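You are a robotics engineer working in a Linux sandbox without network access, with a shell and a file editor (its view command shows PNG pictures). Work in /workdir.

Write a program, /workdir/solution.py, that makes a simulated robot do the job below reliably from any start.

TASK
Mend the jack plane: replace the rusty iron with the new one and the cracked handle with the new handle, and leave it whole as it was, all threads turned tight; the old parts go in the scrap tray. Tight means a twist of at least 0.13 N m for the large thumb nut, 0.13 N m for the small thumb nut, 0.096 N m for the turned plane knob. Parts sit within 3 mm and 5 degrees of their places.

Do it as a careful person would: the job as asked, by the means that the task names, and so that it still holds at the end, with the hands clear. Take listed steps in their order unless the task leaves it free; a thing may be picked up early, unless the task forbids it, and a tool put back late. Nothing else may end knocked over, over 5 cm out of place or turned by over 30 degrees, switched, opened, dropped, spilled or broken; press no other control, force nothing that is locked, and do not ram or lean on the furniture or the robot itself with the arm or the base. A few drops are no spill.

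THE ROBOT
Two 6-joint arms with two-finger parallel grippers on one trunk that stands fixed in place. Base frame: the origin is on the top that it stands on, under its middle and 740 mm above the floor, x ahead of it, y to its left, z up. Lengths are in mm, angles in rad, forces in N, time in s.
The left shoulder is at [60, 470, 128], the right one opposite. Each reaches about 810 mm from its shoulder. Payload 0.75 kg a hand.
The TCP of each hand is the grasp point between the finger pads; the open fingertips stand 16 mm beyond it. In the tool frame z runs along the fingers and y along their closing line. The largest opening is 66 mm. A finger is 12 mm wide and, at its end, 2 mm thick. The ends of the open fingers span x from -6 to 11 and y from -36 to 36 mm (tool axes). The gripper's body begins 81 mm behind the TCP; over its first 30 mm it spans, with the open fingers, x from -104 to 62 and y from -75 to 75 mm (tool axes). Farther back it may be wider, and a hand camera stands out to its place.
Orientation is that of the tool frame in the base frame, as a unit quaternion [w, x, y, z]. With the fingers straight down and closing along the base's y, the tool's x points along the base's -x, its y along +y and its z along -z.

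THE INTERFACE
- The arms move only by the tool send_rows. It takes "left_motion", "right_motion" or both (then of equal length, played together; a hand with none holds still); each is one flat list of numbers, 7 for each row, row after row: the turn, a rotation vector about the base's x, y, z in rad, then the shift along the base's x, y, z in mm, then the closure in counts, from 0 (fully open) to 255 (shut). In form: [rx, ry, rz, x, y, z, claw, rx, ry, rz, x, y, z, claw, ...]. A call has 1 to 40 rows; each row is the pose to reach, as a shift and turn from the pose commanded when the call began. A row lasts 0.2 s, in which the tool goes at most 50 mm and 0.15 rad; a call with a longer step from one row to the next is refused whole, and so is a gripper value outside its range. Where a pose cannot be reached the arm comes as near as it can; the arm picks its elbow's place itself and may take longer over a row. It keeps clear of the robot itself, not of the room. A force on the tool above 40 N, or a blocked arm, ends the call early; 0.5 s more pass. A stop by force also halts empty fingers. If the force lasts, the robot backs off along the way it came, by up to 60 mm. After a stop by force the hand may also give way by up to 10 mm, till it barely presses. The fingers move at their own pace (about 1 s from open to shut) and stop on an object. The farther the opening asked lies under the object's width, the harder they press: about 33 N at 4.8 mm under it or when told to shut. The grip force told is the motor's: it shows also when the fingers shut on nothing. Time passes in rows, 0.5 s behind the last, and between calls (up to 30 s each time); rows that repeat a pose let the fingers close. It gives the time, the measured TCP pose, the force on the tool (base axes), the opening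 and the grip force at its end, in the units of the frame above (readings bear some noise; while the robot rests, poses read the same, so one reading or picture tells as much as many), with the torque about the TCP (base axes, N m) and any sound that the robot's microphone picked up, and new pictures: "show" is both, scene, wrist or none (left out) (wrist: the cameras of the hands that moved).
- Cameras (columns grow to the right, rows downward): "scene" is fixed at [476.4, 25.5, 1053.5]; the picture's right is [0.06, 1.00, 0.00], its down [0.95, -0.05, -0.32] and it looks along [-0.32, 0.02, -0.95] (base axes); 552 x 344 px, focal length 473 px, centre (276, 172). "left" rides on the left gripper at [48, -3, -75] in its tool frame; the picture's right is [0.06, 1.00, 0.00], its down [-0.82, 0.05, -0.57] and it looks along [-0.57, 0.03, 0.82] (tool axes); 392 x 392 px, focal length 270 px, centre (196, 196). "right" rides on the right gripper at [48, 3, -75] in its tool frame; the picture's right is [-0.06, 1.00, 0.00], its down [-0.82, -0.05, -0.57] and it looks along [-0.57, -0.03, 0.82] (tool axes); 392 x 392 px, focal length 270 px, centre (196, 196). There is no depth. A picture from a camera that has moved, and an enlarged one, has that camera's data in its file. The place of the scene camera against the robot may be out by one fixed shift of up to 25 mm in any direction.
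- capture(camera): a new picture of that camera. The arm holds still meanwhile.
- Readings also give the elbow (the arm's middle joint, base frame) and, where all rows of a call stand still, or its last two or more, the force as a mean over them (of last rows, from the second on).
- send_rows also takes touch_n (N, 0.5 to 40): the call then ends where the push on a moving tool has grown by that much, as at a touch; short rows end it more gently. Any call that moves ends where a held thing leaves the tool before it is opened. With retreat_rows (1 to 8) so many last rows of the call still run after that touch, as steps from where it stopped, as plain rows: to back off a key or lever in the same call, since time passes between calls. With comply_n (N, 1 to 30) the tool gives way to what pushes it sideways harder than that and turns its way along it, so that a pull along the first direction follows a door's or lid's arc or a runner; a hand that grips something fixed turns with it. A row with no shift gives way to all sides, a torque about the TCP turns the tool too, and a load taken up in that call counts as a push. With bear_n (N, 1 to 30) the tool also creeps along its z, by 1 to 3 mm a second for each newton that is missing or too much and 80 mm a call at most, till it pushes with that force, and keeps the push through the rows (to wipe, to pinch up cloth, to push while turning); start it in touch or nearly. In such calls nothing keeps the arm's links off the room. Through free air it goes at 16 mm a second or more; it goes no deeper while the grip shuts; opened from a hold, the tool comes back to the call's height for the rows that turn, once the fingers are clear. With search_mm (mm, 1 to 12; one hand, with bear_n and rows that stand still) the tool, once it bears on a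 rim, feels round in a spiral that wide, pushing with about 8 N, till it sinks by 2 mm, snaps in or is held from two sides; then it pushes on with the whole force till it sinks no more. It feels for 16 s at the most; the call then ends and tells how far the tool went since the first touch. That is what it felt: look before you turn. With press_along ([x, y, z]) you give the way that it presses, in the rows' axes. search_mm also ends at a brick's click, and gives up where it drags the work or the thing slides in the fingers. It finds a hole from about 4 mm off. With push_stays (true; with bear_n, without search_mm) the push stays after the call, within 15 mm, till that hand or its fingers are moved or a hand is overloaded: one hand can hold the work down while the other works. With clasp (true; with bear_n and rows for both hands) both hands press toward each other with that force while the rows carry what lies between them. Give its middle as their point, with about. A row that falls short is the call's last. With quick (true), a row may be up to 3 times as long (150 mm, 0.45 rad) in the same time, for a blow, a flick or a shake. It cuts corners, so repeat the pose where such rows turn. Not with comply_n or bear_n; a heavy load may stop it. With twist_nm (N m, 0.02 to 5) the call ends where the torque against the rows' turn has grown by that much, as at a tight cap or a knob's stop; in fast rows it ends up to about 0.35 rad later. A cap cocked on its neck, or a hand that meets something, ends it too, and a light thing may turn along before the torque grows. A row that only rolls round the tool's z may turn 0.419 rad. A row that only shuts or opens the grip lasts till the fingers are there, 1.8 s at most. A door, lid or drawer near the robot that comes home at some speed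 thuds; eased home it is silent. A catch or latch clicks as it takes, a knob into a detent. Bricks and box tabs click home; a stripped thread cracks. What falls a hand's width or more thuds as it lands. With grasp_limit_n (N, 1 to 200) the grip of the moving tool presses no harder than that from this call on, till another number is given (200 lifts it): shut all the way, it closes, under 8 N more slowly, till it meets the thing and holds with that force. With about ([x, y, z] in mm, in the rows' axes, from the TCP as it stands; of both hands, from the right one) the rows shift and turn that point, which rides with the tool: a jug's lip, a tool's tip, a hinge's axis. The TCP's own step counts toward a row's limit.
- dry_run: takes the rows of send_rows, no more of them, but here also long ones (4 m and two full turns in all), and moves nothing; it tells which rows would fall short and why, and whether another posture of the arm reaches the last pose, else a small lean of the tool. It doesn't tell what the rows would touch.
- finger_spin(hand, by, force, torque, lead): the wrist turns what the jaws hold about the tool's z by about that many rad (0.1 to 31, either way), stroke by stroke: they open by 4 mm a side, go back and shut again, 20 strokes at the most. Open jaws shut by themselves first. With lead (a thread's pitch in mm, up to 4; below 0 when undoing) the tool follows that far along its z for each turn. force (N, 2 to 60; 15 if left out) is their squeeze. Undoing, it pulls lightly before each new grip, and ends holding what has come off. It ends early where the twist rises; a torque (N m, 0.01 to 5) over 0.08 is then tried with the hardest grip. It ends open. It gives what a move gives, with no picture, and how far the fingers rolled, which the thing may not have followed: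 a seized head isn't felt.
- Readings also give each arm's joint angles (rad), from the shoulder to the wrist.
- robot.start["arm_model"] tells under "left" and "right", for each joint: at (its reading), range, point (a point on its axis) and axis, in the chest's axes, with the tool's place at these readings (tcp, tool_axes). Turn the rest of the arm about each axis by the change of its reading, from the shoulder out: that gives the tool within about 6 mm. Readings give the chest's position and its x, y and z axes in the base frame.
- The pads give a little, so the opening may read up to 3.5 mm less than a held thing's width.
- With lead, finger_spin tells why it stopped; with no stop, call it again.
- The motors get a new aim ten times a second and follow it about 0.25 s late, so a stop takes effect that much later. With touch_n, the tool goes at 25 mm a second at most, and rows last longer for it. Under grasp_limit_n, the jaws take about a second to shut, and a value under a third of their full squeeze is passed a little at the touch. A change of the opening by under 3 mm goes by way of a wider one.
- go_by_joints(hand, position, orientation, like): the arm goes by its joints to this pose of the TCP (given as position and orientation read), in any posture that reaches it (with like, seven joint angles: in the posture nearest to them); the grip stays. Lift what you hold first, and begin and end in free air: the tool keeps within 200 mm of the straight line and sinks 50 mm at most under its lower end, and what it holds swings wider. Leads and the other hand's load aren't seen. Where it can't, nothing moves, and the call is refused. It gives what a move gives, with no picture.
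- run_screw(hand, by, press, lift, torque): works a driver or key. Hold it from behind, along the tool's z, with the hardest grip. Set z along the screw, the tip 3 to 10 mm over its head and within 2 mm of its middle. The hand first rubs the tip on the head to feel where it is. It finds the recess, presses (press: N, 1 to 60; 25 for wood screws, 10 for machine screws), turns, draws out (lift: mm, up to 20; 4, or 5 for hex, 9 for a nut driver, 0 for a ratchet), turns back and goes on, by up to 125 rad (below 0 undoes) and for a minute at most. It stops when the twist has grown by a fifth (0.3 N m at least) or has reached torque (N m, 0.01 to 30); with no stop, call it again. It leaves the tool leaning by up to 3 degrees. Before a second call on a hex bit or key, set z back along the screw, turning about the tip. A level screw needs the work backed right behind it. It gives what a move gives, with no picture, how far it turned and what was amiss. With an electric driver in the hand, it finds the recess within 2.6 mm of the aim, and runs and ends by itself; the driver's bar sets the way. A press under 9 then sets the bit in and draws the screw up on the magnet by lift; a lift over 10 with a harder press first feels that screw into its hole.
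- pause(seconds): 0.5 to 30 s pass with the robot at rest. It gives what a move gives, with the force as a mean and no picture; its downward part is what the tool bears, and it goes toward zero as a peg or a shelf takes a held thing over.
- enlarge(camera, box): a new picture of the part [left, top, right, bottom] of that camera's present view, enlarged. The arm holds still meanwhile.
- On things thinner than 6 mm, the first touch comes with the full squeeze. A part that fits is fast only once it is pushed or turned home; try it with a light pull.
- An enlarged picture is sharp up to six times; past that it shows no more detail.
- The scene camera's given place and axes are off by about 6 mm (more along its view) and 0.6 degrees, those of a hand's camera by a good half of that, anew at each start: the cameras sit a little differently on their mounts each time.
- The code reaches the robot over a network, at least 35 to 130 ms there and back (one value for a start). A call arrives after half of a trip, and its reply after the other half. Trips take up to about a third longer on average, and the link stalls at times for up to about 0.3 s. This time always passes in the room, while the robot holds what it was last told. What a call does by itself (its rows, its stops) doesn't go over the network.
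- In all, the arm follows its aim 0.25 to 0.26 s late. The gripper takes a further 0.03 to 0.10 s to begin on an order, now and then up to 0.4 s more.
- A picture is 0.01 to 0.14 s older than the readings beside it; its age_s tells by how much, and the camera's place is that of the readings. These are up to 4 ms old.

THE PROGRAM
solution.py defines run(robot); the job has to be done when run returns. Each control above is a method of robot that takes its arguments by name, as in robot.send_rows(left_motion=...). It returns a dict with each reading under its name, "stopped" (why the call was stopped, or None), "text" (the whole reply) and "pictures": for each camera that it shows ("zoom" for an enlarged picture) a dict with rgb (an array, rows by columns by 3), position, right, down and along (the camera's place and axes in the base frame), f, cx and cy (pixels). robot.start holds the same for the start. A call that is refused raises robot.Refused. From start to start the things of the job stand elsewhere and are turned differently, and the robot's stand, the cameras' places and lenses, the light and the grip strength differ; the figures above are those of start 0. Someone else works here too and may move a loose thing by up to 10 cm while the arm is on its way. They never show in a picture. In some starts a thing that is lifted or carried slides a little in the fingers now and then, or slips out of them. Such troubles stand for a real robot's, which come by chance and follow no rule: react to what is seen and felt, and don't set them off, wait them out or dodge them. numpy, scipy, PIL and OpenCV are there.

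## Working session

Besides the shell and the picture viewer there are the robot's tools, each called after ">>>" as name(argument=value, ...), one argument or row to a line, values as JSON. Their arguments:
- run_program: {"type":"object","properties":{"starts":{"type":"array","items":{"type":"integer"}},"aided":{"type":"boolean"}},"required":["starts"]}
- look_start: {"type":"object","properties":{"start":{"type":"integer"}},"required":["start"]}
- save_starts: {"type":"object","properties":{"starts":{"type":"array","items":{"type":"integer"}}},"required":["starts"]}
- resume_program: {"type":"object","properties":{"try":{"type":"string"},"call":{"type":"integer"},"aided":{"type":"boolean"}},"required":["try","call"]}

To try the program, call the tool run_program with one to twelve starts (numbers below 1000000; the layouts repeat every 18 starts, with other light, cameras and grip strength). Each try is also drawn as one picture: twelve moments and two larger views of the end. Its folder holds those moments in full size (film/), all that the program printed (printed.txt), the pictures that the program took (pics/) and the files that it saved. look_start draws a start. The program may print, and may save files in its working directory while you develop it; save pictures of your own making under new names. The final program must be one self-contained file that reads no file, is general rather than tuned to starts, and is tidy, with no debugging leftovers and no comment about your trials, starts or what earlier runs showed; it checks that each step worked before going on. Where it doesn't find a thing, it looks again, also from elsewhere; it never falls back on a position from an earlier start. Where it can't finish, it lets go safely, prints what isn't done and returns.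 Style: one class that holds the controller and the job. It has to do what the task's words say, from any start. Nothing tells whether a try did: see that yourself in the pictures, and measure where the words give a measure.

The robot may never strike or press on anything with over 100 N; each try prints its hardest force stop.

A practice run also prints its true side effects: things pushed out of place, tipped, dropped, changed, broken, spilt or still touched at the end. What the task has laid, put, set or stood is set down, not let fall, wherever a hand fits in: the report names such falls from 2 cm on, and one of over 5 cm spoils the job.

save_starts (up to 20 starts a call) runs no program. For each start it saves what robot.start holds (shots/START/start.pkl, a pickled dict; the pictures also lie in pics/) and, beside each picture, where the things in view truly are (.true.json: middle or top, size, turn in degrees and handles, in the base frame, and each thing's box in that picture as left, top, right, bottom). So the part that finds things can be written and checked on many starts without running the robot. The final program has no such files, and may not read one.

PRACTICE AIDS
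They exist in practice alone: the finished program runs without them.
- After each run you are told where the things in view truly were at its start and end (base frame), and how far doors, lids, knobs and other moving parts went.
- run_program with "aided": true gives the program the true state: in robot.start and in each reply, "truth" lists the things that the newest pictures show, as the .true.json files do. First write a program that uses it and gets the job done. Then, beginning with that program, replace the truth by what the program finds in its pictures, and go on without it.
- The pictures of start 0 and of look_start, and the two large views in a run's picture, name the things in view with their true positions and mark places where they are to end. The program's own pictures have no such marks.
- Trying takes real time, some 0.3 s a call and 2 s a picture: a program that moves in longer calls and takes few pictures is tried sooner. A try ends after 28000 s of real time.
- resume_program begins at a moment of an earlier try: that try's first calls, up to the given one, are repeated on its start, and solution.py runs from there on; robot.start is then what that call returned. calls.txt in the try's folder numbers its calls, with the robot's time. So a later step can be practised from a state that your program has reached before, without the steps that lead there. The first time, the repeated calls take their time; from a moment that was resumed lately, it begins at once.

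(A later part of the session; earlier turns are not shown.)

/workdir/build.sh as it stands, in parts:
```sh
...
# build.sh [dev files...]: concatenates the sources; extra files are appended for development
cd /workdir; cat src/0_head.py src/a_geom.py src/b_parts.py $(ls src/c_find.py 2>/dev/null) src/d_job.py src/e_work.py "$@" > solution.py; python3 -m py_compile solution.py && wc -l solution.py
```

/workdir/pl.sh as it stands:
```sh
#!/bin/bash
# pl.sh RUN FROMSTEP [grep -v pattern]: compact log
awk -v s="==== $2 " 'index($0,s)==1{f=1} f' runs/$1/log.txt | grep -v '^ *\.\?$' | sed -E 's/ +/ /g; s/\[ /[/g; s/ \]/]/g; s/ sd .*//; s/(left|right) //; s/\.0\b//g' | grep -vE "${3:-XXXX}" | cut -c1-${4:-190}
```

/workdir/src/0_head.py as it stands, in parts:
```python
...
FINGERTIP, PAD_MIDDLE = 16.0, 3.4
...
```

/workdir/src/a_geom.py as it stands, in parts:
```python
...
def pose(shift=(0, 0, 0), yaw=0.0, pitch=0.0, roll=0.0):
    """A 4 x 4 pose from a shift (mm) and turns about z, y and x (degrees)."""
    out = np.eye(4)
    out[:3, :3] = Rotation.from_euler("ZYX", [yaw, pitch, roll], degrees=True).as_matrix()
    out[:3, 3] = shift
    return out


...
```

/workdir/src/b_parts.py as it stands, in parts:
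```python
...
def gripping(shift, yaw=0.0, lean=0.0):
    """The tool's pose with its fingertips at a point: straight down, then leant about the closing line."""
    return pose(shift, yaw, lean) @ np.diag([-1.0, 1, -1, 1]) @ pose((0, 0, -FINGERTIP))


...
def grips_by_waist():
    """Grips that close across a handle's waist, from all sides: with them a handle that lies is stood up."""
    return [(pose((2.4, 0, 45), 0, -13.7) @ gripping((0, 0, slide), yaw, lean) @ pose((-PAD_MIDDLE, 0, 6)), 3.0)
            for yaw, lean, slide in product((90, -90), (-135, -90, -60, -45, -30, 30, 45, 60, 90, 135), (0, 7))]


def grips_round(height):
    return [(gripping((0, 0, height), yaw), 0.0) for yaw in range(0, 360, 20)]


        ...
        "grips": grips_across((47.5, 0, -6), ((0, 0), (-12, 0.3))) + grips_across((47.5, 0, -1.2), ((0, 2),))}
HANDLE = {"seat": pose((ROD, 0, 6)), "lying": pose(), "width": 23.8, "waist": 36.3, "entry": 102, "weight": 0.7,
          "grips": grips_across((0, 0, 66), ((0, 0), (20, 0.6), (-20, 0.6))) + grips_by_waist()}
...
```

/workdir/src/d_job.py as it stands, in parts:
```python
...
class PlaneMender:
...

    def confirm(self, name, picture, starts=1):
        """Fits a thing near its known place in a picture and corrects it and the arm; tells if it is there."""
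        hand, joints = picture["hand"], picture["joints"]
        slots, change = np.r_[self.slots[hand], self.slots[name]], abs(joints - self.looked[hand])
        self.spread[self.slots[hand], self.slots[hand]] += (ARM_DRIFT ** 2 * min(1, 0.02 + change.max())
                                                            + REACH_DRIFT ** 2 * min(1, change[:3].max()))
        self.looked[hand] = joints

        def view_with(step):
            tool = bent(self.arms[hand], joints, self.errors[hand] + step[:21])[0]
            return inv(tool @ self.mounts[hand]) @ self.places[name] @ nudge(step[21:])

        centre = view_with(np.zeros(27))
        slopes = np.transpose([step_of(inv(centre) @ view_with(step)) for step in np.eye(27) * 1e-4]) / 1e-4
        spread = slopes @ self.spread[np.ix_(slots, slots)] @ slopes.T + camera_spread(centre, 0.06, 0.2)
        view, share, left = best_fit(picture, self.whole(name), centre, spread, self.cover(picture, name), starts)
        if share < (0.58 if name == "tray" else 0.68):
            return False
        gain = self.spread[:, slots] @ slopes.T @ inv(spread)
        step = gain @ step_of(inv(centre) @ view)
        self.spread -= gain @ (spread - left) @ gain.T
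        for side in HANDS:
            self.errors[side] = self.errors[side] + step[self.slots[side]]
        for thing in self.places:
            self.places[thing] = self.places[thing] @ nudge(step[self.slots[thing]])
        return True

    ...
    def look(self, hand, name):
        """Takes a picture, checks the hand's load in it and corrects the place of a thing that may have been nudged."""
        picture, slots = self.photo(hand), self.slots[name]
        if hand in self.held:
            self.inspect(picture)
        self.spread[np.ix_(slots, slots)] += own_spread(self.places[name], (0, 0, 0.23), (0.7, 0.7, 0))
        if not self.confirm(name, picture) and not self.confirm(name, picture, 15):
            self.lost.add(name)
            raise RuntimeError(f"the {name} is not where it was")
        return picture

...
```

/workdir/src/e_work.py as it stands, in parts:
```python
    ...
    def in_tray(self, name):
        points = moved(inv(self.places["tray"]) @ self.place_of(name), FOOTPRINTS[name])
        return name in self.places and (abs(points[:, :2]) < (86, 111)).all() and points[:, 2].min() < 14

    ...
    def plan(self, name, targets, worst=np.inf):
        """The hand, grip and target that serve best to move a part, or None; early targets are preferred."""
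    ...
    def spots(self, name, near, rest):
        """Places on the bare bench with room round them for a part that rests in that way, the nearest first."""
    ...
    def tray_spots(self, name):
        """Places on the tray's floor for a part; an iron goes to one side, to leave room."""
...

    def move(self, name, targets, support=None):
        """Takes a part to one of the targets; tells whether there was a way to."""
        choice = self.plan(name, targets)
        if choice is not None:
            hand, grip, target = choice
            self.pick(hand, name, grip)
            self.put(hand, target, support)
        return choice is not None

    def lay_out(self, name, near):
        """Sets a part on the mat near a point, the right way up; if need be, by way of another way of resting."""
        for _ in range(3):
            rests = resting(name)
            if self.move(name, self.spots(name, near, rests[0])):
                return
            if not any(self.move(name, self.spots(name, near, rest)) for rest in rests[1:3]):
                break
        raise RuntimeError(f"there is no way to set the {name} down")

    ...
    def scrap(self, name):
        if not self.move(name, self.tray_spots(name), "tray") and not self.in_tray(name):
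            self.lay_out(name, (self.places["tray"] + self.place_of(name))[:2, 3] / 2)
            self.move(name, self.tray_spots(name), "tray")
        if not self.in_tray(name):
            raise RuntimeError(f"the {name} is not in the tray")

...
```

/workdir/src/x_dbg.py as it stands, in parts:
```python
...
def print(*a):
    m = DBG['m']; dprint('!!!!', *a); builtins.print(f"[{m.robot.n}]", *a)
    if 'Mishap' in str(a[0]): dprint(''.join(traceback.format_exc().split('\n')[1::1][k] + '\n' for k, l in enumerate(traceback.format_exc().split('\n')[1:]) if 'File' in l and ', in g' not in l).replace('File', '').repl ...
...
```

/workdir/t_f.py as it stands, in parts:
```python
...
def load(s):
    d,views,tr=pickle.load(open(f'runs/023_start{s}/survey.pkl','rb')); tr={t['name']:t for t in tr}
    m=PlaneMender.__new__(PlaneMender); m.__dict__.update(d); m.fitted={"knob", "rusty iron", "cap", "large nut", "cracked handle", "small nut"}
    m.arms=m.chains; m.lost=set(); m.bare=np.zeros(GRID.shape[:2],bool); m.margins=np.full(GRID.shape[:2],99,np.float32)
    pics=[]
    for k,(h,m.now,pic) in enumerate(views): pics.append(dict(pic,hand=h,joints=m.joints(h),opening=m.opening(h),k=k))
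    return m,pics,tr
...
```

```bash
cd /workdir; python3 - <<'E'
p='src/b_parts.py'; s=open(p).read()
a=s.index('    return [(pose((2.4, 0, 45)'); b=s.index('def grips_round')
s=s[:a]+'''    return [(pose((1.5, 0, 45), 0, -13.7) @ gripping((0, 0, slide), yaw, side * lean) @ pose((-PAD_MIDDLE, 0, 4)), 3.0)
            for yaw, side, lean, slide in product((90, -90), (1, -1), (30, 45, 60, 75, 90, 135), (0, 7, -10))]


'''+s[b:]
s=s.replace('"waist": 36.3','"waist": 40.3')
open(p,'w').write(s)
p='src/e_work.py'; s=open(p).read()
s=s.replace('''    def move(self, name, targets, support=None):
        """Takes a part to one of the targets; tells whether there was a way to."""
        choice = self.plan(name, targets)
''','''    def move(self, name, targets, support=None, worst=np.inf):
        """Takes a part to one of the targets; tells whether there was a way to."""
        choice = self.plan(name, targets, worst)
''')
s=s.replace('''        if not self.move(name, self.tray_spots(name), "tray") and not self.in_tray(name):
''','''        if not self.in_tray(name) and not self.move(name, self.tray_spots(name), "tray", 3):
''')
s=s.replace('''            if self.move(name, self.spots(name, near, rests[0])):
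                return
''','''            if any(self.move(name, self.spots(name, near, rests[0]), None, worst) for worst in (3, np.inf)):
                return
''')
open(p,'w').write(s)
p='src/d_job.py'; s=open(p).read()
s=s.replace('''        if share < (0.58 if name == "tray" else 0.68):
''','''        if share < (0.58 if name == "tray" else 0.68) - leniency:
''').replace("def confirm(self, name, picture, starts=1):","def confirm(self, name, picture, starts=1, leniency=0.0):").replace("not self.confirm(name, picture, 15):","not self.confirm(name, picture, 15, 0.07):")
open(p,'w').write(s)
E
./build.sh src/x_dbg.py; ./pl.sh 024_start77 6 '^ fit' 165 | head -64
```

```text
1741 solution.py
==== 6 fit new iron call 180 t 506.5 real 18:37:23
[180-180 t506] plan new iron tool tilt 0 -> [141.1 21.8 15.5] y93.9 t11.9
[181-182 t515] travel at [310. -430. 316.] miss [0.1 -0.1 0.1] [0.9 1.9 1.] F [-0.8, -0.1, -1.5] w 60.7
[181-183 t519] travel at [220. 344. 94.] miss [0.3 0.2 0.1] [-0.4 -0.3 -1.6] F [0.3, -0.2, 0.5] w 60.4
[183-184 t520] look new iron new iron [227, 298, 14] 101 0
[184-185 t522] glide at [220. 344. 59.] miss [0.3 0.4 0.3] [-0.6 -0.6 -1.8] F [-0.6, 0.8, -1.3] w 60.4
[185-185 t522] settle at [220. 344. 59.] miss [0.3 0.4 0.3] [-0.6 -0.6 -1.8] F [-0.6, 0.8, -1.3] w 60.4
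[185-186 t523] look new iron new iron [227, 298, 14] 101 0
[186-187 t525] glide at [220. 344. 24.] miss [0.3 0.3 0.] [-1.8 0.4 -1.2] F [1.9, -0.9, -1] w 60.4
[187-188 t526] look new iron new iron [227, 298, 14] 101 0
[188-189 t527] settle at [220. 345. 24.] miss [-0.1 0. 0.2] [-0.3 0.5 -1.3] F [-1, 0, -0.4] w 60.4
[189-190 t528] close new iron w 46.5 G 32.7
[190-190 t528] take new iron [-43.63 -0.43 11.16]
[190-191 t530] glide at [221. 345. 37.] miss [0.1 0.2 -0.1] [-0.5 -0.1 -0.5] F [0.2, 0.1, -2.9] w 46.5
[191-192 t532] glide at [221. 345. 51.] miss [0.2 -0.1 -0.1] [0.2 -0.1 0.6] F [0.2, 0.3, -3.3] w 46.5
[192-193 t535] glide at [221. 345. 65.] miss [0.1 0. -0.1] [-0.4 0.6 -0.2] F [0.4, 0.2, -2.9] w 46.5
[194-195 t541] travel at [138. 63. 96.] miss [0.1 0.1 0.1] [-0.2 -0.3 0.6] F [0.4, 1.6, -2.6] w 46.5
[195-196 t542] look plane jack plan [136, 37, 54] 93 0 | new iron [137, 20, 76] 93 12 grip [0.2 0.5 -0.] [-45. -0.1 11.5] h 59.8
[196-197 t544] glide at [138. 63. 81.] miss [0.1 -0.1 0.1] [-0.2 1. 0.6] F [0.7, -2, -1.6] w 46.5
[197-198 t545] look plane jack plan [136, 37, 54] 93 0 | new iron [137, 21, 61] 93 13 grip [0.2 0.4 -0.] [-45. -0.1 11.5] h 43.9
[198-200 t548] settle at [138. 63. 79.] miss [-0.3 -0.2 0.1] [-0.1 0.1 0.5] F [0.6, -1.5, -1.8] w 46.5
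[200-201 t550] glide at [138. 63. 67.] miss [0.1 0.1 -0.] [0.2 0.7 0.2] F [0.1, -0.8, -2.1] w 46.5
[201-202 t551] look plane jack plan [136, 37, 54] 93 0 | new iron [136, 21, 47] 94 13 grip [0.1 0.4 0.] [-44.9 -0. 11.4] h 30.7
[202-203 t554] glide at [138. 63. 50.] miss [0.2 0.2 0.1] [-0.1 1.1 -0.3] F [-0.5, -3, -2.5] w 46.5
[203-204 t554] look plane jack plan [136, 37, 54] 93 0 | new iron [136, 21, 31] 93 13 grip [0.1 0.7 -0.1] [-43.9 -0.1 11.2] h 14.8
[204-204 t554] settle at [139. 62. 50.] miss [0.5 0.2 0.2] [0.4 0.1 -0.4] F [1, -3.5, -1.3] w 46.5
[204-205 t556] glide at [139. 62. 42.] miss [-0. 0.1 0.1] [-0.6 -0.1 -0.4] F [-0.9, 1.5, -2.7] w 46.5
[205-206 t557] look plane jack plan [136, 37, 54] 93 0 | new iron [138, 21, 23] 94 13 grip [0. 0.8 -0.1] [-44. -0.1 11.3] h 6.6
[206-208 t560] settle at [138. 63. 42.] miss [0. -0.1 0.1] [-0.3 0.6 -1.] F [-0.4, 0.4, -2.7] w 46.5
[208-209 t563] glide at [138. 63. 34.] miss [0.3 0.1 0.] [-0.3 1.5 -2.1] F [-0.4, -1.1, -1.8] w 46.5
[209-210 t563] look plane jack plan [136, 37, 54] 93 0 | new iron [137, 19, 17] 94 13 grip [0. 0.5 0.] [-45. -0. 11.6] h 0
[211-212 t567] glide at [139. 51. 81.] miss [-0.3 -0.2 -0.] [0.7 -0.6 2.] F [-0.5, -1.3, -0.3] w 60.5
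[212-213 t568] look plane jack plan [136, 37, 54] 93 0 | new iron [137, 19, 16] 94 12
[213-213 t568] gauge new iron [-0.5 0.3 -0.6] y0.4 t0.8
==== 7 fit cap call 213 t 567.6 real 18:38:21
[213-213 t568] plan cap tool tilt 13 -> [141.1 21.7 17.8] y93.8 t0.1
[214-215 t573] travel at [230. 140. 96.] miss [0.1 0. -0.2] [-0.3 -0.6 -0.6] F [1, -0.9, 0.7] w 56.4
[215-216 t574] look cap lever cap [239, 122, 9] 133 12
[216-217 t576] glide at [235. 134. 62.] miss [0.1 -0.1 -0.] [0.4 -1.4 -1.8] F [-0.6, 1.9, -0.6] w 56.4
[217-217 t576] settle at [235. 134. 62.] miss [0.1 -0.1 -0.] [0.4 -1.4 -1.8] F [-0.6, 1.9, -0.6] w 56.4
[217-218 t577] look cap lever cap [239, 122, 9] 133 12
[218-219 t579] glide at [241. 129. 28.] miss [-0. -0.3 -0.1] [0.2 -0. -0.1] F [0.5, -0.4, -0.1] w 56.4
[219-220 t580] look cap lever cap [239, 122, 9] 133 12
[220-220 t580] settle at [241. 129. 28.] miss [0.1 -0.2 -0.2] [0.4 0.3 0.2] F [-0.3, -0.3, -0.2] w 56.4
[220-221 t581] close cap w 43.6 G 33.1
[221-221 t581] take cap [5.39 0.63 26.92]
[221-222 t584] glide at [240. 128. 40.] miss [0.2 0.3 0.] [-0.4 0.4 -1.2] F [-0.4, 1.6, -2.4] w 43.6
[222-223 t586] glide at [240. 128. 54.] miss [0.2 0.3 -0.1] [-1. 1. -1.5] F [1.7, -1.3, -0.8] w 43.6
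[223-224 t588] glide at [240. 128. 68.] miss [0.4 0.3 -0.3] [-0.5 0.7 -1.7] F [-1.2, 0.9, -2.5] w 43.6
[225-226 t593] travel at [141. 17. 101.] miss [-0. 0.1 0.1] [-1. -0.6 -1.2] F [-0.8, 2.1, -3.4] w 43.6
[226-227 t594] look plane jack plan [136, 37, 54] 93 0 | lever cap [138, 15, 83] 93 0 grip [0. -0.5 0.5] [4.8 0.1 27.] h 57.4
[227-228 t596] glide at [141. 17. 85.] miss [0.4 0.1 0.1] [-0.9 0.5 -1.8] F [0.2, 1.2, -2] w 43.6
[228-229 t597] look plane jack plan [136, 37, 54] 93 0 | lever cap [138, 14, 68] 93 1 grip [-0.1 -0.4 0.5] [4.7 0.1 27.] h 41.9
[229-231 t600] settle at [142. 18. 83.] miss [-0.2 0. 0.1] [-0.4 0.1 0.2] F [0.9, 0.3, -2.8] w 43.6
[231-232 t603] glide at [142. 18. 71.] miss [0.1 -0.1 -0.1] [0. 0.1 -2.1] F [0.1, -0.4, -0.5] w 43.6
[232-233 t603] look plane jack plan [136, 37, 54] 93 0 | lever cap [137, 14, 55] 93 0 grip [-0.2 -0.4 0.5] [4.7 0.1 27.] h 28.6
[233-234 t606] glide at [142. 18. 59.] miss [-0.1 0.1 -0.] [-0.3 -0.2 -0.9] F [0.2, 1.6, -2.5] w 43.6
[234-235 t607] look plane jack plan [136, 37, 54] 93 0 | lever cap [137, 15, 41] 93 0 grip [-0.2 -0.1 0.4] [4.6 0.1 27.] h 15.2
[235-235 t607] settle at [142. 18. 59.] miss [0.2 0.1 0.] [-0.3 0.1 -1.2] F [0.1, 0, -1.9] w 43.6
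[235-236 t609] glide at [142. 18. 51.] miss [0.1 0.1 0.] [-0.5 1.5 -1.1] F [0.8, -2.3, -0.6] w 43.6
[236-237 t610] look plane jack plan [136, 37, 54] 93 0 | lever cap [137, 14, 33] 93 0 grip [-0. 0.2 0.4] [4.5 0.1 26.9] h 7.1
[237-238 t611] settle at [142. 18. 51.] miss [-0.2 -0.2 0.1] [-0.4 0.7 -0.5] F [-0.1, 0.9, -3.5] w 43.6
[238-239 t614] glide at [142. 18. 43.] miss [0.2 0. 0.] [-0.7 2. -2.1] F [-0.1, -0.2, -1.6] w 43.6
[239-240 t615] look plane jack plan [136, 37, 54] 93 0 | lever cap [137, 14, 26] 93 0 grip [-0.1 -0.1 0.3] [4.6 0.1 27.3] h -0.3
```

```bash
cd /workdir; cat > tr.py <<'E'
"""tr.py RUN: when things that are not being worked on moved (true), by call"""
import sys,pickle,numpy as np
L=pickle.load(open(f'runs/{sys.argv[1]}/log.pkl','rb')); last={}; thr=float(sys.argv[2]) if len(sys.argv)>2 else 4
names=sys.argv[3].split(',') if len(sys.argv)>3 else ('jack plane','scrap tray','iron rest','new handle','plane leaflet')
for n,k,kw,r in L:
    for t in r.get('truth',[]):
        if t['name'] in names and 'centre' in t:
            c=np.array(t['centre']); o=last.get(t['name'])
            if o is None or np.linalg.norm(c-o[0])>thr or abs((t['yaw']-o[1]+180)%360-180)>thr:
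                if o is not None: print(f"[{o[2]}-{n}] {t['name']} {(c-o[0]).astype(int)} {(t['yaw']-o[1]+180)%360-180:.0f}",end='; ')
                last[t['name']]=[c,t['yaw'],n]
            else: o[2]=n
print()
E
python3 tr.py 024_start77; python3 tr.py 024_start74;  ./pl.sh 024_start77 8 '^ fit|glide|settle' 165 | sed -n 8,45p
```

```text
[303-304] jack plane [0 5 0] 0; [486-487] jack plane [-7  2  0] 5; [533-534] jack plane [-5  0  0] 5; [557-558] new handle [-6 -1  0] -1; [559-560] jack plane [-5 -1  0] 4; [562-563] new handle [-4 -1  0] -1; [566-567] jack plane [22 19  0] -15; 
[121-122] jack plane [-1  4  0] 0; [398-399] jack plane [-2  5  1] 0; 
[251-252 t646] look large nut large thu [236, 26, 7] -17 0
[254-255 t650] close large nut w 28.7 G 33
[255-255 t650] take large nut [0.44 -0.26 19.23]
[259-259 t658] wrist_for large nut -2.9 2.9
 [260] send_rows {} STOP stopped in row 14 (hand): the held thing left the tool; the commanded pose is now the measured one
!!!! Mishap: the arm stopped in row 14 (left hand): the held thing left the tool; the commanded pose is now the measured one.
 "", line 1623, in attempt
 "", line 1579, in screw_on
 "", line 1496, in start_nut
 "", line 885, in travel
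 "", line 766, in play
 "", line 751, in send
---- recover large nut set()
[261-262 t664] anchor [282.13 24.12 69.96] F [0.3, 0.1, 0]
[263-264 t670] travel at [282. 164. 296.] miss [-0.1 0. -0.2] [1.1 -0.7 -0.5] F [1, -0.3, 0.8] w 65.9
[265-265 t671] candidates large nut [247.6 42.2 -0.] y-0.1 t2.8 ; [248.9 51.2 17.7] y0.1 t0.8 ; [250.9 60.4 35.4] y0.6 t4.9 TRUE large thu [247, 38, 7] -65 0
[266-267 t675] travel at [248. 93. 216.] miss [0.1 0.1 -0.2] [1.7 -1.4 -0.3] F [0.3, 0.4, -0.8] w 65.9
[268-269 t681] travel at [211. 64. 186.] miss [-0.4 -0.2 -0.1] [1. 0.1 0.3] F [-0.2, 0, -0.8] w 65.9
[270-271 t686] travel at [215. 24. 166.] miss [-0.1 -0. -0.1] [0.9 -0.5 0.8] F [-0.6, 0.1, 0.3] w 65.9
[265-272 t687] study large nut True [249.5 42.4 0.] y-1.3 t0 fitted False TRUE large thu [247, 38, 7] -65 0
[272-272 t687] plan large nut tool tilt 0 -> [141.4 22.9 43.] y94 t0.1
[273-274 t696] travel at [249. 42. 69.] miss [0.2 -0. -0.2] [-0.5 -0.2 -0.9] F [0.1, 0.5, -0.1] w 42.7
[274-275 t697] look large nut large thu [247, 38, 7] -65 0
[275-276 t705] travel at [250. 43. 89.] miss [0.2 -0.1 -0.3] [-0.5 -0.5 -0.] F [-0.5, 1.1, -0.6] w 42.7
[276-277 t706] look large nut large thu [247, 38, 7] -65 0
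[278-279 t709] look large nut large thu [247, 38, 7] -65 0
[280-281 t712] look large nut large thu [247, 38, 7] -65 0
[282-283 t715] close large nut w 28.7 G 32.8
[283-283 t715] take large nut [-0.03 0.51 19.5]
[287-287 t722] wrist_for large nut -2.9 2.9
[287-289 t741] travel at [141. 23. 95.] miss [-0.1 0.1 0.2] [0.4 -1. -1.3] F [0.4, 0.8, -1.5] w 28.7
[289-290 t742] look plane jack plan [136, 37, 54] 93 0 | large thu [138, 20, 86] -25 1 grip [-0.4 -0.3 -0.] [0. -0.1 19.1] h 34.5
[290-291 t745] roll True j5 -0.005 lag 0.005 Tz -0.04 F [-0.1, 1, -0.4] turns 6.46
[291-292 t746] look plane jack plan [136, 37, 54] 93 0 | large thu [138, 20, 86] 141 1 grip [-0.3 -0.6 -0.1] [-0.3 -0.2 19.1] h 35.6
[292-293 t749] roll True j5 2.899 lag 0.001 Tz 0 F [0.1, -0.8, -0.6] turns 6.46
[293-294 t749] look plane jack plan [136, 37, 54] 93 0 | large thu [138, 19, 86] -53 0 grip [-0.1 -0.3 -0.1] [-0.1 0.1 18.8] h 35.8
[295-296 t752] look plane jack plan [136, 37, 54] 93 0 | large thu [136, 20, 64] -53 1 grip [-0.2 -0.3 -0.2] [-0.1 0.1 19.1] h 13.6
[299-300 t759] look plane jack plan [136, 37, 54] 93 0 | large thu [137, 21, 56] -52 0 grip [-0.9 -0.2 -0.1] [-0.4 0. 19.6] h 5.2
```

>>> run_program(
  starts=[72,73,75,76,77,78,79,87],
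  aided=true,
)

```text
start 72: the program ran to its end; ended at 1472 s after 646 calls; force stops 0; side effects: none; picture: runs/025_start72/film.png
truly, at the start (base frame, mm): jack plane middle [164.0, -20.0, 54.0], turned 113.0 degrees; new iron middle [243.0, 322.0, 14.0], turned 75.0 degrees; lever cap middle [173.0, -41.0, 26.0], turned 113.0 degrees; new handle middle [52.0, 199.0, 47.0], turned -3.0 degrees; turned plane knob middle [212.0, -130.0, 32.0], turned 113.0 degrees; large thumb nut middle [171.0, -35.0, 50.0], turned 113.0 degrees; small thumb nut middle [126.0, 70.0, 107.0], turned 113.0 degrees; rusty iron middle [171.0, -35.0, 16.0], turned 113.0 degrees; cracked handle middle [126.0, 70.0, 53.0], turned 113.0 degrees; scrap top [210.0, -280.0, 4.0], turned 90.0 degrees; scrap tray middle [210.0, -280.0, 14.0], turned 90.0 degrees; iron rest middle [214.0, 330.0, 6.0], turned 75.0 degrees
truly, at the end (base frame, mm): jack plane middle [160.0, -19.0, 54.0], turned 111.0 degrees; new iron middle [167.0, -36.0, 16.0], turned 111.0 degrees; lever cap middle [169.0, -40.0, 26.0], turned 111.0 degrees; new handle middle [125.0, 72.0, 53.0], turned 111.0 degrees; turned plane knob middle [203.0, -131.0, 32.0], turned 111.0 degrees; large thumb nut middle [166.0, -34.0, 50.0], turned -25.0 degrees; small thumb nut middle [125.0, 72.0, 107.0], turned 92.0 degrees; rusty iron middle [271.0, -280.0, 6.0], turned -90.0 degrees; cracked handle middle [211.0, -294.0, 51.0], turned -90.0 degrees; scrap top [210.0, -280.0, 4.0], turned 90.0 degrees; iron rest middle [214.0, 330.0, 6.0], turned 75.0 degrees; scrap tray middle [210.0, -280.0, 14.0], turned 90.0 degrees
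[646] The plane is mended.

start 73: the program ran to its end; ended at 1553 s after 712 calls; force stops 0; side effects: none; picture: runs/025_start73/film.png
truly, at the start (base frame, mm): jack plane middle [103.0, 66.0, 54.0], turned 95.0 degrees; new iron middle [254.0, 254.0, 14.0], turned 120.0 degrees; lever cap middle [105.0, 43.0, 26.0], turned 95.0 degrees; new handle middle [218.0, 258.0, 28.0], turned -143.0 degrees; turned plane knob middle [113.0, -54.0, 32.0], turned 95.0 degrees; large thumb nut middle [104.0, 50.0, 50.0], turned 95.0 degrees; small thumb nut middle [95.0, 163.0, 107.0], turned 95.0 degrees; rusty iron middle [104.0, 49.0, 16.0], turned 95.0 degrees; cracked handle middle [95.0, 163.0, 53.0], turned 95.0 degrees; scrap top [160.0, -230.0, 4.0], turned 90.0 degrees; iron rest middle [228.0, 239.0, 6.0], turned 120.0 degrees; scrap tray middle [160.0, -230.0, 14.0], turned 90.0 degrees
truly, at the end (base frame, mm): jack plane middle [103.0, 69.0, 54.0], turned 94.0 degrees; new iron middle [105.0, 52.0, 16.0], turned 94.0 degrees; lever cap middle [104.0, 45.0, 26.0], turned 94.0 degrees; new handle middle [96.0, 166.0, 53.0], turned 94.0 degrees; turned plane knob middle [111.0, -51.0, 32.0], turned 94.0 degrees; large thumb nut middle [104.0, 53.0, 50.0], turned -122.0 degrees; small thumb nut middle [96.0, 167.0, 107.0], turned 36.0 degrees; rusty iron middle [222.0, -229.0, 6.0], turned 90.0 degrees; cracked handle middle [160.0, -243.0, 51.0], turned -90.0 degrees; scrap top [160.0, -230.0, 4.0], turned 90.0 degrees; iron rest middle [228.0, 239.0, 6.0], turned 120.0 degrees; scrap tray middle [160.0, -230.0, 14.0], turned 90.0 degrees
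[712] The plane is mended.

start 75: the program ran to its end; ended at 1077 s after 451 calls; force stops 0; side effects: none; picture: runs/025_start75/film.png
truly, at the start (base frame, mm): jack plane middle [145.0, 60.0, 54.0], turned 100.0 degrees; new iron middle [213.0, 352.0, 14.0], turned 101.0 degrees; lever cap middle [149.0, 38.0, 26.0], turned 100.0 degrees; new handle middle [274.0, 29.0, 47.0], turned 114.0 degrees; turned plane knob middle [166.0, -58.0, 32.0], turned 100.0 degrees; large thumb nut middle [147.0, 44.0, 50.0], turned 100.0 degrees; small thumb nut middle [127.0, 156.0, 107.0], turned 100.0 degrees; rusty iron middle [148.0, 43.0, 16.0], turned 100.0 degrees; cracked handle middle [127.0, 156.0, 53.0], turned 100.0 degrees; scrap top [160.0, -230.0, 4.0], turned 90.0 degrees; iron rest middle [184.0, 346.0, 6.0], turned 101.0 degrees; scrap tray middle [160.0, -230.0, 14.0], turned 90.0 degrees
truly, at the end (base frame, mm): jack plane middle [145.0, 61.0, 54.0], turned 100.0 degrees; new iron middle [213.0, 352.0, 14.0], turned 101.0 degrees; lever cap middle [10.0, 131.0, 9.0], turned 1.0 degrees; new handle middle [274.0, 29.0, 47.0], turned 114.0 degrees; turned plane knob middle [166.0, -57.0, 32.0], turned 100.0 degrees; large thumb nut middle [237.0, 131.0, 7.0], turned 66.0 degrees; small thumb nut middle [128.0, 157.0, 107.0], turned 100.0 degrees; rusty iron middle [223.0, -227.0, 6.0], turned -90.0 degrees; cracked handle middle [128.0, 157.0, 53.0], turned 100.0 degrees; scrap top [161.0, -230.0, 4.0], turned 90.0 degrees; plane leaflet middle [-204.0, 129.0, 133.0], turned 86.0 degrees; iron rest middle [184.0, 346.0, 6.0], turned 101.0 degrees
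[150] Mishap: the left arm stopped in row 8 (left hand): the held thing left the tool; the commanded pose is now the measured one.
[235] Mishap: the fingers missed the new iron.
[280] Mishap: the fingers missed the new iron.
[325] Mishap: the fingers missed the new iron.
[370] Mishap: the fingers missed the new iron.
[436] Mishap: the right arm has no clear way.
[446] Mishap: the right arm has no clear way.
[451] Mishap: the right arm has no clear way.
[451] Mishap: the right arm has no clear way.
[451] Mishap: the right arm has no clear way.
[451] Mishap: the right arm has no clear way.
[451] Mishap: the right arm has no clear way.
[451] Mishap: the right arm has no clear way.
[451] Mishap: the right arm has no clear way.
[451] Mishap: the right arm has no clear way.
[451] Not done: fit new iron, fit cap, screw on large nut, set aside small nut, scrap cracked handle, fit new handle, screw on small nut, screw on knob.

start 76: the program ran to its end; ended at 1602 s after 709 calls; force stops 1, the hardest at 44 N; side effects: none; picture: runs/025_start76/film.png
truly, at the start (base frame, mm): jack plane middle [154.0, 81.0, 54.0], turned 73.0 degrees; new iron middle [241.0, 388.0, 14.0], turned 96.0 degrees; lever cap middle [148.0, 59.0, 26.0], turned 73.0 degrees; new handle middle [-23.0, 178.0, 47.0], turned 81.0 degrees; turned plane knob middle [120.0, -34.0, 32.0], turned 73.0 degrees; large thumb nut middle [149.0, 65.0, 50.0], turned 73.0 degrees; small thumb nut middle [182.0, 174.0, 107.0], turned 73.0 degrees; rusty iron middle [149.0, 65.0, 16.0], turned 73.0 degrees; cracked handle middle [182.0, 174.0, 53.0], turned 73.0 degrees; scrap top [160.0, -230.0, 4.0], turned 90.0 degrees; iron rest middle [211.0, 385.0, 6.0], turned 96.0 degrees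; scrap tray middle [160.0, -230.0, 14.0], turned 90.0 degrees
truly, at the end (base frame, mm): jack plane middle [155.0, 88.0, 54.0], turned 73.0 degrees; new iron middle [149.0, 71.0, 16.0], turned 73.0 degrees; lever cap middle [148.0, 65.0, 26.0], turned 72.0 degrees; new handle middle [185.0, 182.0, 53.0], turned 73.0 degrees; turned plane knob middle [119.0, -26.0, 32.0], turned 73.0 degrees; large thumb nut middle [150.0, 73.0, 50.0], turned 61.0 degrees; small thumb nut middle [184.0, 182.0, 107.0], turned 63.0 degrees; rusty iron middle [220.0, -232.0, 6.0], turned 90.0 degrees; cracked handle middle [161.0, -244.0, 51.0], turned 90.0 degrees; scrap top [160.0, -230.0, 4.0], turned 90.0 degrees; iron rest middle [211.0, 385.0, 6.0], turned 96.0 degrees; scrap tray middle [160.0, -230.0, 14.0], turned 90.0 degrees
[176] Mishap: the rusty iron sticks.
[283] Mishap: the left arm stopped in row 4 (left hand): the force on the tool passed its limit at 44 N (the readings are from after the stop); the commanded pose is now the measured one.
[709] The plane is mended.

start 77: the program ran to its end; ended at 2361 s after 1043 calls; force stops 0; side effects: none; picture: runs/025_start77/film.png
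truly, at the start (base frame, mm): jack plane middle [136.0, 35.0, 54.0], turned 94.0 degrees; new iron middle [227.0, 298.0, 14.0], turned 101.0 degrees; lever cap middle [137.0, 12.0, 26.0], turned 94.0 degrees; new handle middle [39.0, 89.0, 47.0], turned 176.0 degrees; turned plane knob middle [144.0, -85.0, 32.0], turned 94.0 degrees; large thumb nut middle [137.0, 19.0, 50.0], turned 94.0 degrees; small thumb nut middle [130.0, 132.0, 107.0], turned 94.0 degrees; rusty iron middle [137.0, 18.0, 16.0], turned 94.0 degrees; cracked handle middle [130.0, 132.0, 53.0], turned 94.0 degrees; iron rest middle [197.0, 293.0, 6.0], turned 101.0 degrees; scrap tray middle [160.0, -230.0, 14.0], turned 90.0 degrees
truly, at the end (base frame, mm): jack plane middle [138.0, 36.0, 54.0], turned 91.0 degrees; new iron middle [138.0, 19.0, 16.0], turned 91.0 degrees; lever cap middle [139.0, 14.0, 26.0], turned 91.0 degrees; new handle middle [136.0, 134.0, 53.0], turned 92.0 degrees; turned plane knob middle [141.0, -84.0, 32.0], turned 91.0 degrees; large thumb nut middle [138.0, 20.0, 50.0], turned 152.0 degrees; small thumb nut middle [136.0, 134.0, 107.0], turned 118.0 degrees; rusty iron middle [224.0, -230.0, 6.0], turned -90.0 degrees; cracked handle middle [116.0, -188.0, 51.0], turned -1.0 degrees; scrap top [160.0, -230.0, 4.0], turned 90.0 degrees; iron rest middle [197.0, 293.0, 6.0], turned 101.0 degrees; scrap tray middle [160.0, -230.0, 14.0], turned 90.0 degrees
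[437] Mishap: the cracked handle is not where it was.
[467] Mishap: the cracked handle is not where it was.
[647] Mishap: the thread does not take the small nut.
[762] Mishap: the thread does not take the small nut.
[865] Mishap: the thread does not take the small nut.
[1043] The plane is mended.

start 78: the program ran to its end; ended at 1377 s after 609 calls; force stops 0; side effects: none; picture: runs/025_start78/film.png
truly, at the start (base frame, mm): jack plane middle [133.0, 35.0, 54.0], turned 104.0 degrees; new iron middle [266.0, 297.0, 14.0], turned 75.0 degrees; lever cap middle [138.0, 13.0, 26.0], turned 104.0 degrees; new handle middle [269.0, 170.0, 47.0], turned -165.0 degrees; turned plane knob middle [161.0, -82.0, 32.0], turned 104.0 degrees; large thumb nut middle [137.0, 19.0, 50.0], turned 104.0 degrees; small thumb nut middle [110.0, 130.0, 107.0], turned 104.0 degrees; rusty iron middle [137.0, 18.0, 16.0], turned 104.0 degrees; cracked handle middle [110.0, 130.0, 53.0], turned 104.0 degrees; iron rest middle [237.0, 305.0, 6.0], turned 75.0 degrees; scrap tray middle [160.0, -230.0, 14.0], turned 90.0 degrees
truly, at the end (base frame, mm): jack plane middle [130.0, 46.0, 54.0], turned 102.0 degrees; new iron middle [133.0, 29.0, 16.0], turned 102.0 degrees; lever cap middle [135.0, 23.0, 26.0], turned 102.0 degrees; new handle middle [110.0, 142.0, 53.0], turned 102.0 degrees; turned plane knob middle [154.0, -72.0, 32.0], turned 102.0 degrees; large thumb nut middle [133.0, 30.0, 50.0], turned 55.0 degrees; small thumb nut middle [110.0, 142.0, 107.0], turned 24.0 degrees; rusty iron middle [220.0, -228.0, 6.0], turned -90.0 degrees; cracked handle middle [117.0, -188.0, 51.0], turned 0.0 degrees; scrap top [160.0, -230.0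, 4.0], turned 90.0 degrees; iron rest middle [237.0, 305.0, 6.0], turned 75.0 degrees; scrap tray middle [160.0, -230.0, 14.0], turned 90.0 degrees
[609] The plane is mended.

start 79: the program ran to its end; ended at 1288 s after 570 calls; force stops 0; side effects: none; picture: runs/025_start79/film.png
truly, at the start (base frame, mm): jack plane middle [111.0, -23.0, 54.0], turned -94.0 degrees; new iron middle [36.0, -264.0, 14.0], turned -114.0 degrees; lever cap middle [113.0, -1.0, 26.0], turned -94.0 degrees; new handle middle [208.0, -319.0, 47.0], turned 31.0 degrees; turned plane knob middle [120.0, 96.0, 32.0], turned -94.0 degrees; large thumb nut middle [113.0, -7.0, 50.0], turned -94.0 degrees; small thumb nut middle [104.0, -121.0, 107.0], turned -94.0 degrees; rusty iron middle [113.0, -7.0, 16.0], turned -94.0 degrees; cracked handle middle [104.0, -121.0, 53.0], turned -94.0 degrees; scrap top [40.0, 230.0, 4.0], turned -90.0 degrees; plane leaflet middle [333.0, 23.0, 133.0], turned -90.0 degrees; scrap tray middle [40.0, 230.0, 14.0], turned -90.0 degrees; iron rest middle [63.0, -277.0, 6.0], turned -114.0 degrees
truly, at the end (base frame, mm): jack plane middle [111.0, -25.0, 54.0], turned -94.0 degrees; new iron middle [113.0, -7.0, 16.0], turned -94.0 degrees; new handle middle [208.0, -319.0, 47.0], turned 31.0 degrees; turned plane knob middle [120.0, 95.0, 32.0], turned -94.0 degrees; large thumb nut middle [199.0, -18.0, 7.0], turned -62.0 degrees; small thumb nut middle [104.0, -122.0, 107.0], turned -94.0 degrees; rusty iron middle [101.0, 228.0, 6.0], turned -90.0 degrees; cracked handle middle [104.0, -122.0, 53.0], turned -94.0 degrees; scrap top [40.0, 230.0, 4.0], turned -90.0 degrees; iron rest middle [63.0, -277.0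, 6.0], turned -114.0 degrees
[259] Mishap: the right arm has no clear way.
[300] Mishap: the right arm has no clear way.
[352] Mishap: the right arm has no clear way.
[406] Mishap: the right arm has no clear way.
[458] Mishap: the right arm has no clear way.
[514] Mishap: the right arm has no clear way.
[559] Mishap: the right arm has no clear way.
[570] Not done: fit cap, screw on large nut, set aside small nut, scrap cracked handle, fit new handle, screw on small nut, screw on knob.

start 87: the program ran to its end; ended at 573 s after 195 calls; force stops 0; side effects: none; picture: runs/025_start87/film.png
truly, at the start (base frame, mm): jack plane middle [139.0, 92.0, 54.0], turned 78.0 degrees; new iron middle [262.0, 335.0, 14.0], turned 89.0 degrees; lever cap middle [135.0, 70.0, 26.0], turned 78.0 degrees; new handle middle [91.0, 114.0, 30.0], turned 141.0 degrees; turned plane knob middle [115.0, -26.0, 32.0], turned 78.0 degrees; large thumb nut middle [136.0, 76.0, 50.0], turned 78.0 degrees; small thumb nut middle [159.0, 188.0, 107.0], turned 78.0 degrees; rusty iron middle [136.0, 75.0, 16.0], turned 78.0 degrees; scrap top [160.0, -230.0, 4.0], turned 90.0 degrees; iron rest middle [232.0, 336.0, 6.0], turned 89.0 degrees; scrap tray middle [160.0, -230.0, 14.0], turned 90.0 degrees
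truly, at the end (base frame, mm): jack plane middle [139.0, 92.0, 54.0], turned 78.0 degrees; lever cap middle [135.0, 70.0, 26.0], turned 78.0 degrees; new handle middle [91.0, 114.0, 30.0], turned 141.0 degrees; turned plane knob middle [115.0, -26.0, 32.0], turned 78.0 degrees; large thumb nut middle [136.0, 76.0, 50.0], turned 78.0 degrees; small thumb nut middle [159.0, 188.0, 107.0], turned 78.0 degrees; rusty iron middle [136.0, 75.0, 16.0], turned 78.0 degrees; cracked handle middle [159.0, 188.0, 53.0], turned 78.0 degrees; scrap top [160.0, -230.0, 4.0], turned 90.0 degrees; scrap tray middle [160.0, -230.0, 14.0], turned 90.0 degrees
[73] Mishap: there is no way to set the new handle down.
[93] Mishap: there is no way to set the new handle down.
[113] Mishap: there is no way to set the new handle down.
[133] Mishap: there is no way to set the new handle down.
[153] Mishap: there is no way to set the new handle down.
[173] Mishap: there is no way to set the new handle down.
[193] Mishap: there is no way to set the new handle down.
[195] Not done: stand up new handle, locate new iron, set aside large nut, set aside cap, scrap rusty iron, fit new iron, fit cap, screw on large nut, set aside small nut, scrap cracked handle, fit new handle, screw on small nut, screw on knob.
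```

```bash
cd /workdir; ./pl.sh 025_start75 6 'XXXX' 150 | head -22; python3 - <<'E'
import pickle,numpy as np
for s,ns in ((75,(234,235,280,325,370)),):
  L=pickle.load(open(f'runs/025_start{s}/log.pkl','rb'))
  print(s,[(n,r['left_gripper_width'],r['left_grasp_force']) for n,k,kw,r in L if n in ns])
E
grep -A12 "no clear way" runs/025_start75/log.txt | head -10 | cut -c1-100;  ./pl.sh 025_start75 6 '^ fit|line' 150 | grep -B14 -m1 "no clear way"
```

```text
==== 6 fit new iron call 217 t 579 real 19:05:43
[217-217 t579] plan new iron tool tilt 0 -> [151.1 40.9 15.6] y100.2 t11.9
[218-219 t588] travel at [310. -430. 316.] miss [0.3 0.2 -0.1] [0.9 -0.2 -0.3] F [-0.1, 0.8, -0.3] w 60.3
[218-220 t592] travel at [210. 393. 94.] miss [-0.1 0.3 0.3] [-0.1 -0. -1.9] F [-0.5, 0.8, 0.6] w 60.5
 fit o066 confirm new iron share 0.94 step [-0.1 0.2 0.2] [-0.9 0.4 -1.9]
[220-221 t593] look new iron new iron [213, 352, 14] 101 0
[221-222 t595] glide at [210. 393. 59.] miss [0.1 0.5 0.3] [0. 0.1 -6.3] F [0.5, 1.3, 2.3] w 60.5
[222-224 t597] settle at [210. 393. 59.] miss [-0.2 -0.3 0.2] [1.5 -0.6 -2.8] F [-1, 0.4, -0.1] w 60.5
 fit o067 confirm new iron share 0.82 step [-0.1 0.1 -0.] [0. 0.1 0.]
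[224-225 t598] look new iron new iron [213, 352, 14] 101 0
[225-226 t599] glide at [210. 393. 24.] miss [-0.3 -0.5 0.1] [1.2 -0.5 -37.8] F [-1.4, -0.6, 0.6] w 60.5
 fit o068 confirm new iron share 0.83 step [-0.1 0. -0.] [-0. 0.1 -0.]
[226-227 t600] look new iron new iron [213, 352, 14] 101 0
[227-234 t605] settle at [210. 393. 24.] miss [-0.3 -0.6 0.] [0.9 -0.6 -37.8] F [-0.9, -0.3, 1.4] w 60.5
!!!! Mishap: the fingers missed the new iron.
 "", line 1624, in attempt
 "", line 1553, in fit
 "", line 1401, in fetch
 "", line 1344, in pick
 "", line 1311, in close
---- recover new iron set()
[237-238 t615] travel at [148. 127. 296.] miss [-1. -0.5 -0.2] [-6.5 6. -33.3] F [-0.5, 1.3, -1.8] w 65.5
75 [(234, 60.5, 0.1), (235, 0.0, 23.4), (280, 0.0, 22.7), (325, 0.0, 23.3), (370, 0.0, 24.1)]
!!!! Mishap: the right arm has no clear way.
   "", line 1623, in attempt
   "", line 1731, in recover
   "", line 1616, in recover
   "", line 1139, in search
   "", line 1107, in study
   "", line 1059, in views
   "", line 883, in travel

---- recover new iron {'new iron'}
[413-415 t975] travel at [180. -210. 316.] miss [-0.4 0. -0.3] [1. -0.5 -1.1] F [-0.3, 2.3, -0.4] w 66
[416-416 t976] candidates new iron [-103.3 248.6 18.] y85.3 t4.9 ; [-212.1 424.5 -0.8] y-45.4 t7.9 ; [-117.9 290. -0.3] y84 t5.1 TRUE new iron [213, 3
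[417-419 t989] travel at [310. -430. 316.] miss [0.2 0.1 0.] [0.8 0. -0.8] F [-0.7, 0.6, -0.2] w 66
[417-421 t994] travel at [-97. 201. 216.] miss [2.3 -0.5 37.9] [-76.4 113.4 -113.7] F [-0.4, -2.1, 2.6] w 65.9
[416-422 t994] study new iron False [-122.2 244.4 32.4] y84.1 t19 fitted False TRUE new iron [213, 352, 14] 101 0
[422-424 t998] travel at [310. 430. 316.] miss [0.4 -0.1 -120.8] [337.7 285.3 -3.1] F [-0.6, -3.3, 1.6] w 65.9
[422-425 t1004] travel at [290. -120. 316.] miss [-0.2 0.1 -0.1] [1.6 0.3 -1.7] F [-0.4, 0.1, -0.6] w 66
[426-426 t1005] candidates new iron [-93.8 245.4 21.8] y79.8 t7.8 ; [-69.5 227.1 43.] y76.8 t9.1 ; [-118.6 277.8 -0.2] y81.4 t8.2 TRUE new iron [213, 
[427-428 t1014] travel at [310. -430. 316.] miss [0.1 0.5 -0.1] [0.9 0.2 -1.5] F [-0.3, 0.5, -0.6] w 66
[427-430 t1016] travel at [-95. 197. 216.] miss [1.6 -1.4 9.6] [-58.4 119.2 -107.2] F [-0.8, -2.2, 2.5] w 65.9
[426-431 t1017] study new iron False [-95. 246.7 20.8] y78.8 t8.6 fitted False TRUE new iron [213, 352, 14] 101 0
[431-433 t1021] travel at [310. 430. 316.] miss [0.5 -0.1 -120.1] [353.9 298.7 2.3] F [-1.2, -4, 3.1] w 65.9
[431-434 t1029] travel at [290. -330. 316.] miss [-0.1 0.2 -0.] [1.2 -0.4 -1.9] F [1.8, 0.1, 0.5] w 66
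[435-435 t1030] candidates new iron [-156.7 -88.9 44.6] y3.5 t11.1 TRUE new iron [213, 352, 14] 101 0
!!!! Mishap: the arm has no clear way.
```

```bash
cd /workdir; python3 - <<'E'
import pickle,numpy as np,glob,re,collections
L=pickle.load(open(f'runs/025_start75/log.pkl','rb'))
for n,k,kw,r in L:
    if n in (222,226,227,238,421): print(n,[l for l in r['text'].split('\n') if not l.startswith(('left_','right_','chest','truth','picture'))], r['left_joint angles'], r['left_position'],r['left_orientation'])
C=collections.Counter()
for f in glob.glob('runs/02[45]_*/log.pkl'):
  for n,k,kw,r in pickle.load(open(f,'rb')):
    for l in r['text'].split('\n'):
        if not l.startswith(('left_','right_','chest','truth','picture','time')): C[(f[5:16],re.sub(r'-?\d+\.?\d*','#',l)[:170])]+=1
D=collections.defaultdict(list)
for (f,l),c in C.items(): D[l].append((f[2]+'_'+f[-2:],c))
for l,v in D.items(): print(l,v if len(v)<6 else len(v))
E
```

```text
222 ['time: 594.6', "left hand out of reach, approached as far as the arm can: row 4 (row 4: the arm would meet the robot's body; short by 5.0 mm and 0.0 rad)", "left joints allow a turn about the tool's z of: [0.0, -1.92]"] [0.492, -0.508, 0.0, 2.616, -0.04, 1.035, -0.878] [207.6, 398.5, 65.8] [-0.005, 0.64, 0.768, 0.016]
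226 ['time: 598.7', "left hand out of reach, approached as far as the arm can: row 1 (row 1: the arm would meet the robot's body; short by 8.0 mm and 0.017 rad)", "left joints allow a turn about the tool's z of: [0.0, -1.92]"] [0.489, -0.49, 0.0, 2.618, -0.037, 1.031, -0.88] [206.2, 399.2, 62.4] [-0.012, 0.639, 0.769, 0.013]
227 ['time: 599.5', "left joints allow a turn about the tool's z of: [0.0, -1.92]"] [0.489, -0.49, 0.0, 2.618, -0.037, 1.031, -0.88] [206.2, 399.3, 62.4] [-0.012, 0.639, 0.769, 0.013]
238 ['time: 615.0', "left joints allow a turn about the tool's z of: [2.793, -3.142]"] [1.319, 0.075, 0.0, 1.127, -0.033, 1.969, -0.243] [154.7, 127.1, 331.0] [-0.005, 0.699, 0.715, 0.021]
421 ['time: 993.6', 'left hand out of reach, approached as far as the arm can: row 1 (row 1: joint 6 at its end (1 is at the shoulder); short by 5.0 mm and 0.035 rad)', "left joints allow a turn about the tool's z of: [0.0, -6.109]"] [1.791, 0.159, 0.0, 1.014, -0.014, 1.946, -3.056] [-22.0, 91.4, 331.3] [-0.005, -0.661, 0.751, -0.011]
left joints allow a turn about the tool's z of: [#, #] 14
right joints allow a turn about the tool's z of: [#, #] 14
right hand out of reach, approached as far as the arm can: row # (row #: joint # at its end (# is at the shoulder); short by # mm and # rad) [('4_72', 5)]
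stopped in row # (right hand): the held thing left the tool; the commanded pose is now the measured one [('4_72', 3)]
stops so far: #, the hardest at # N [('5_76', 427)]
stopped in row # (left hand): the force on the tool passed its limit at # N (the readings are from after the stop); the commanded pose is now the measured one [('5_76', 1)]
stopped in row # (left hand): the torque grew by the amount asked; the commanded pose is now the measured one 7
stopped in row # (right hand): the torque grew by the amount asked; the commanded pose is now the measured one [('5_76', 1), ('5_78', 1), ('5_77', 1), ('5_72', 3), ('5_73', 1)]
stopped in row # (left hand): the held thing left the tool; the commanded pose is now the measured one [('5_75', 1), ('4_77', 1)]
left hand out of reach, approached as far as the arm can: row # (row #: the arm would meet the robot's body; short by # mm and # rad) [('5_75', 34)]
left hand out of reach, approached as far as the arm can: row # (row #: joint # at its end (# is at the shoulder); short by # mm and # rad) [('5_75', 21)]
```

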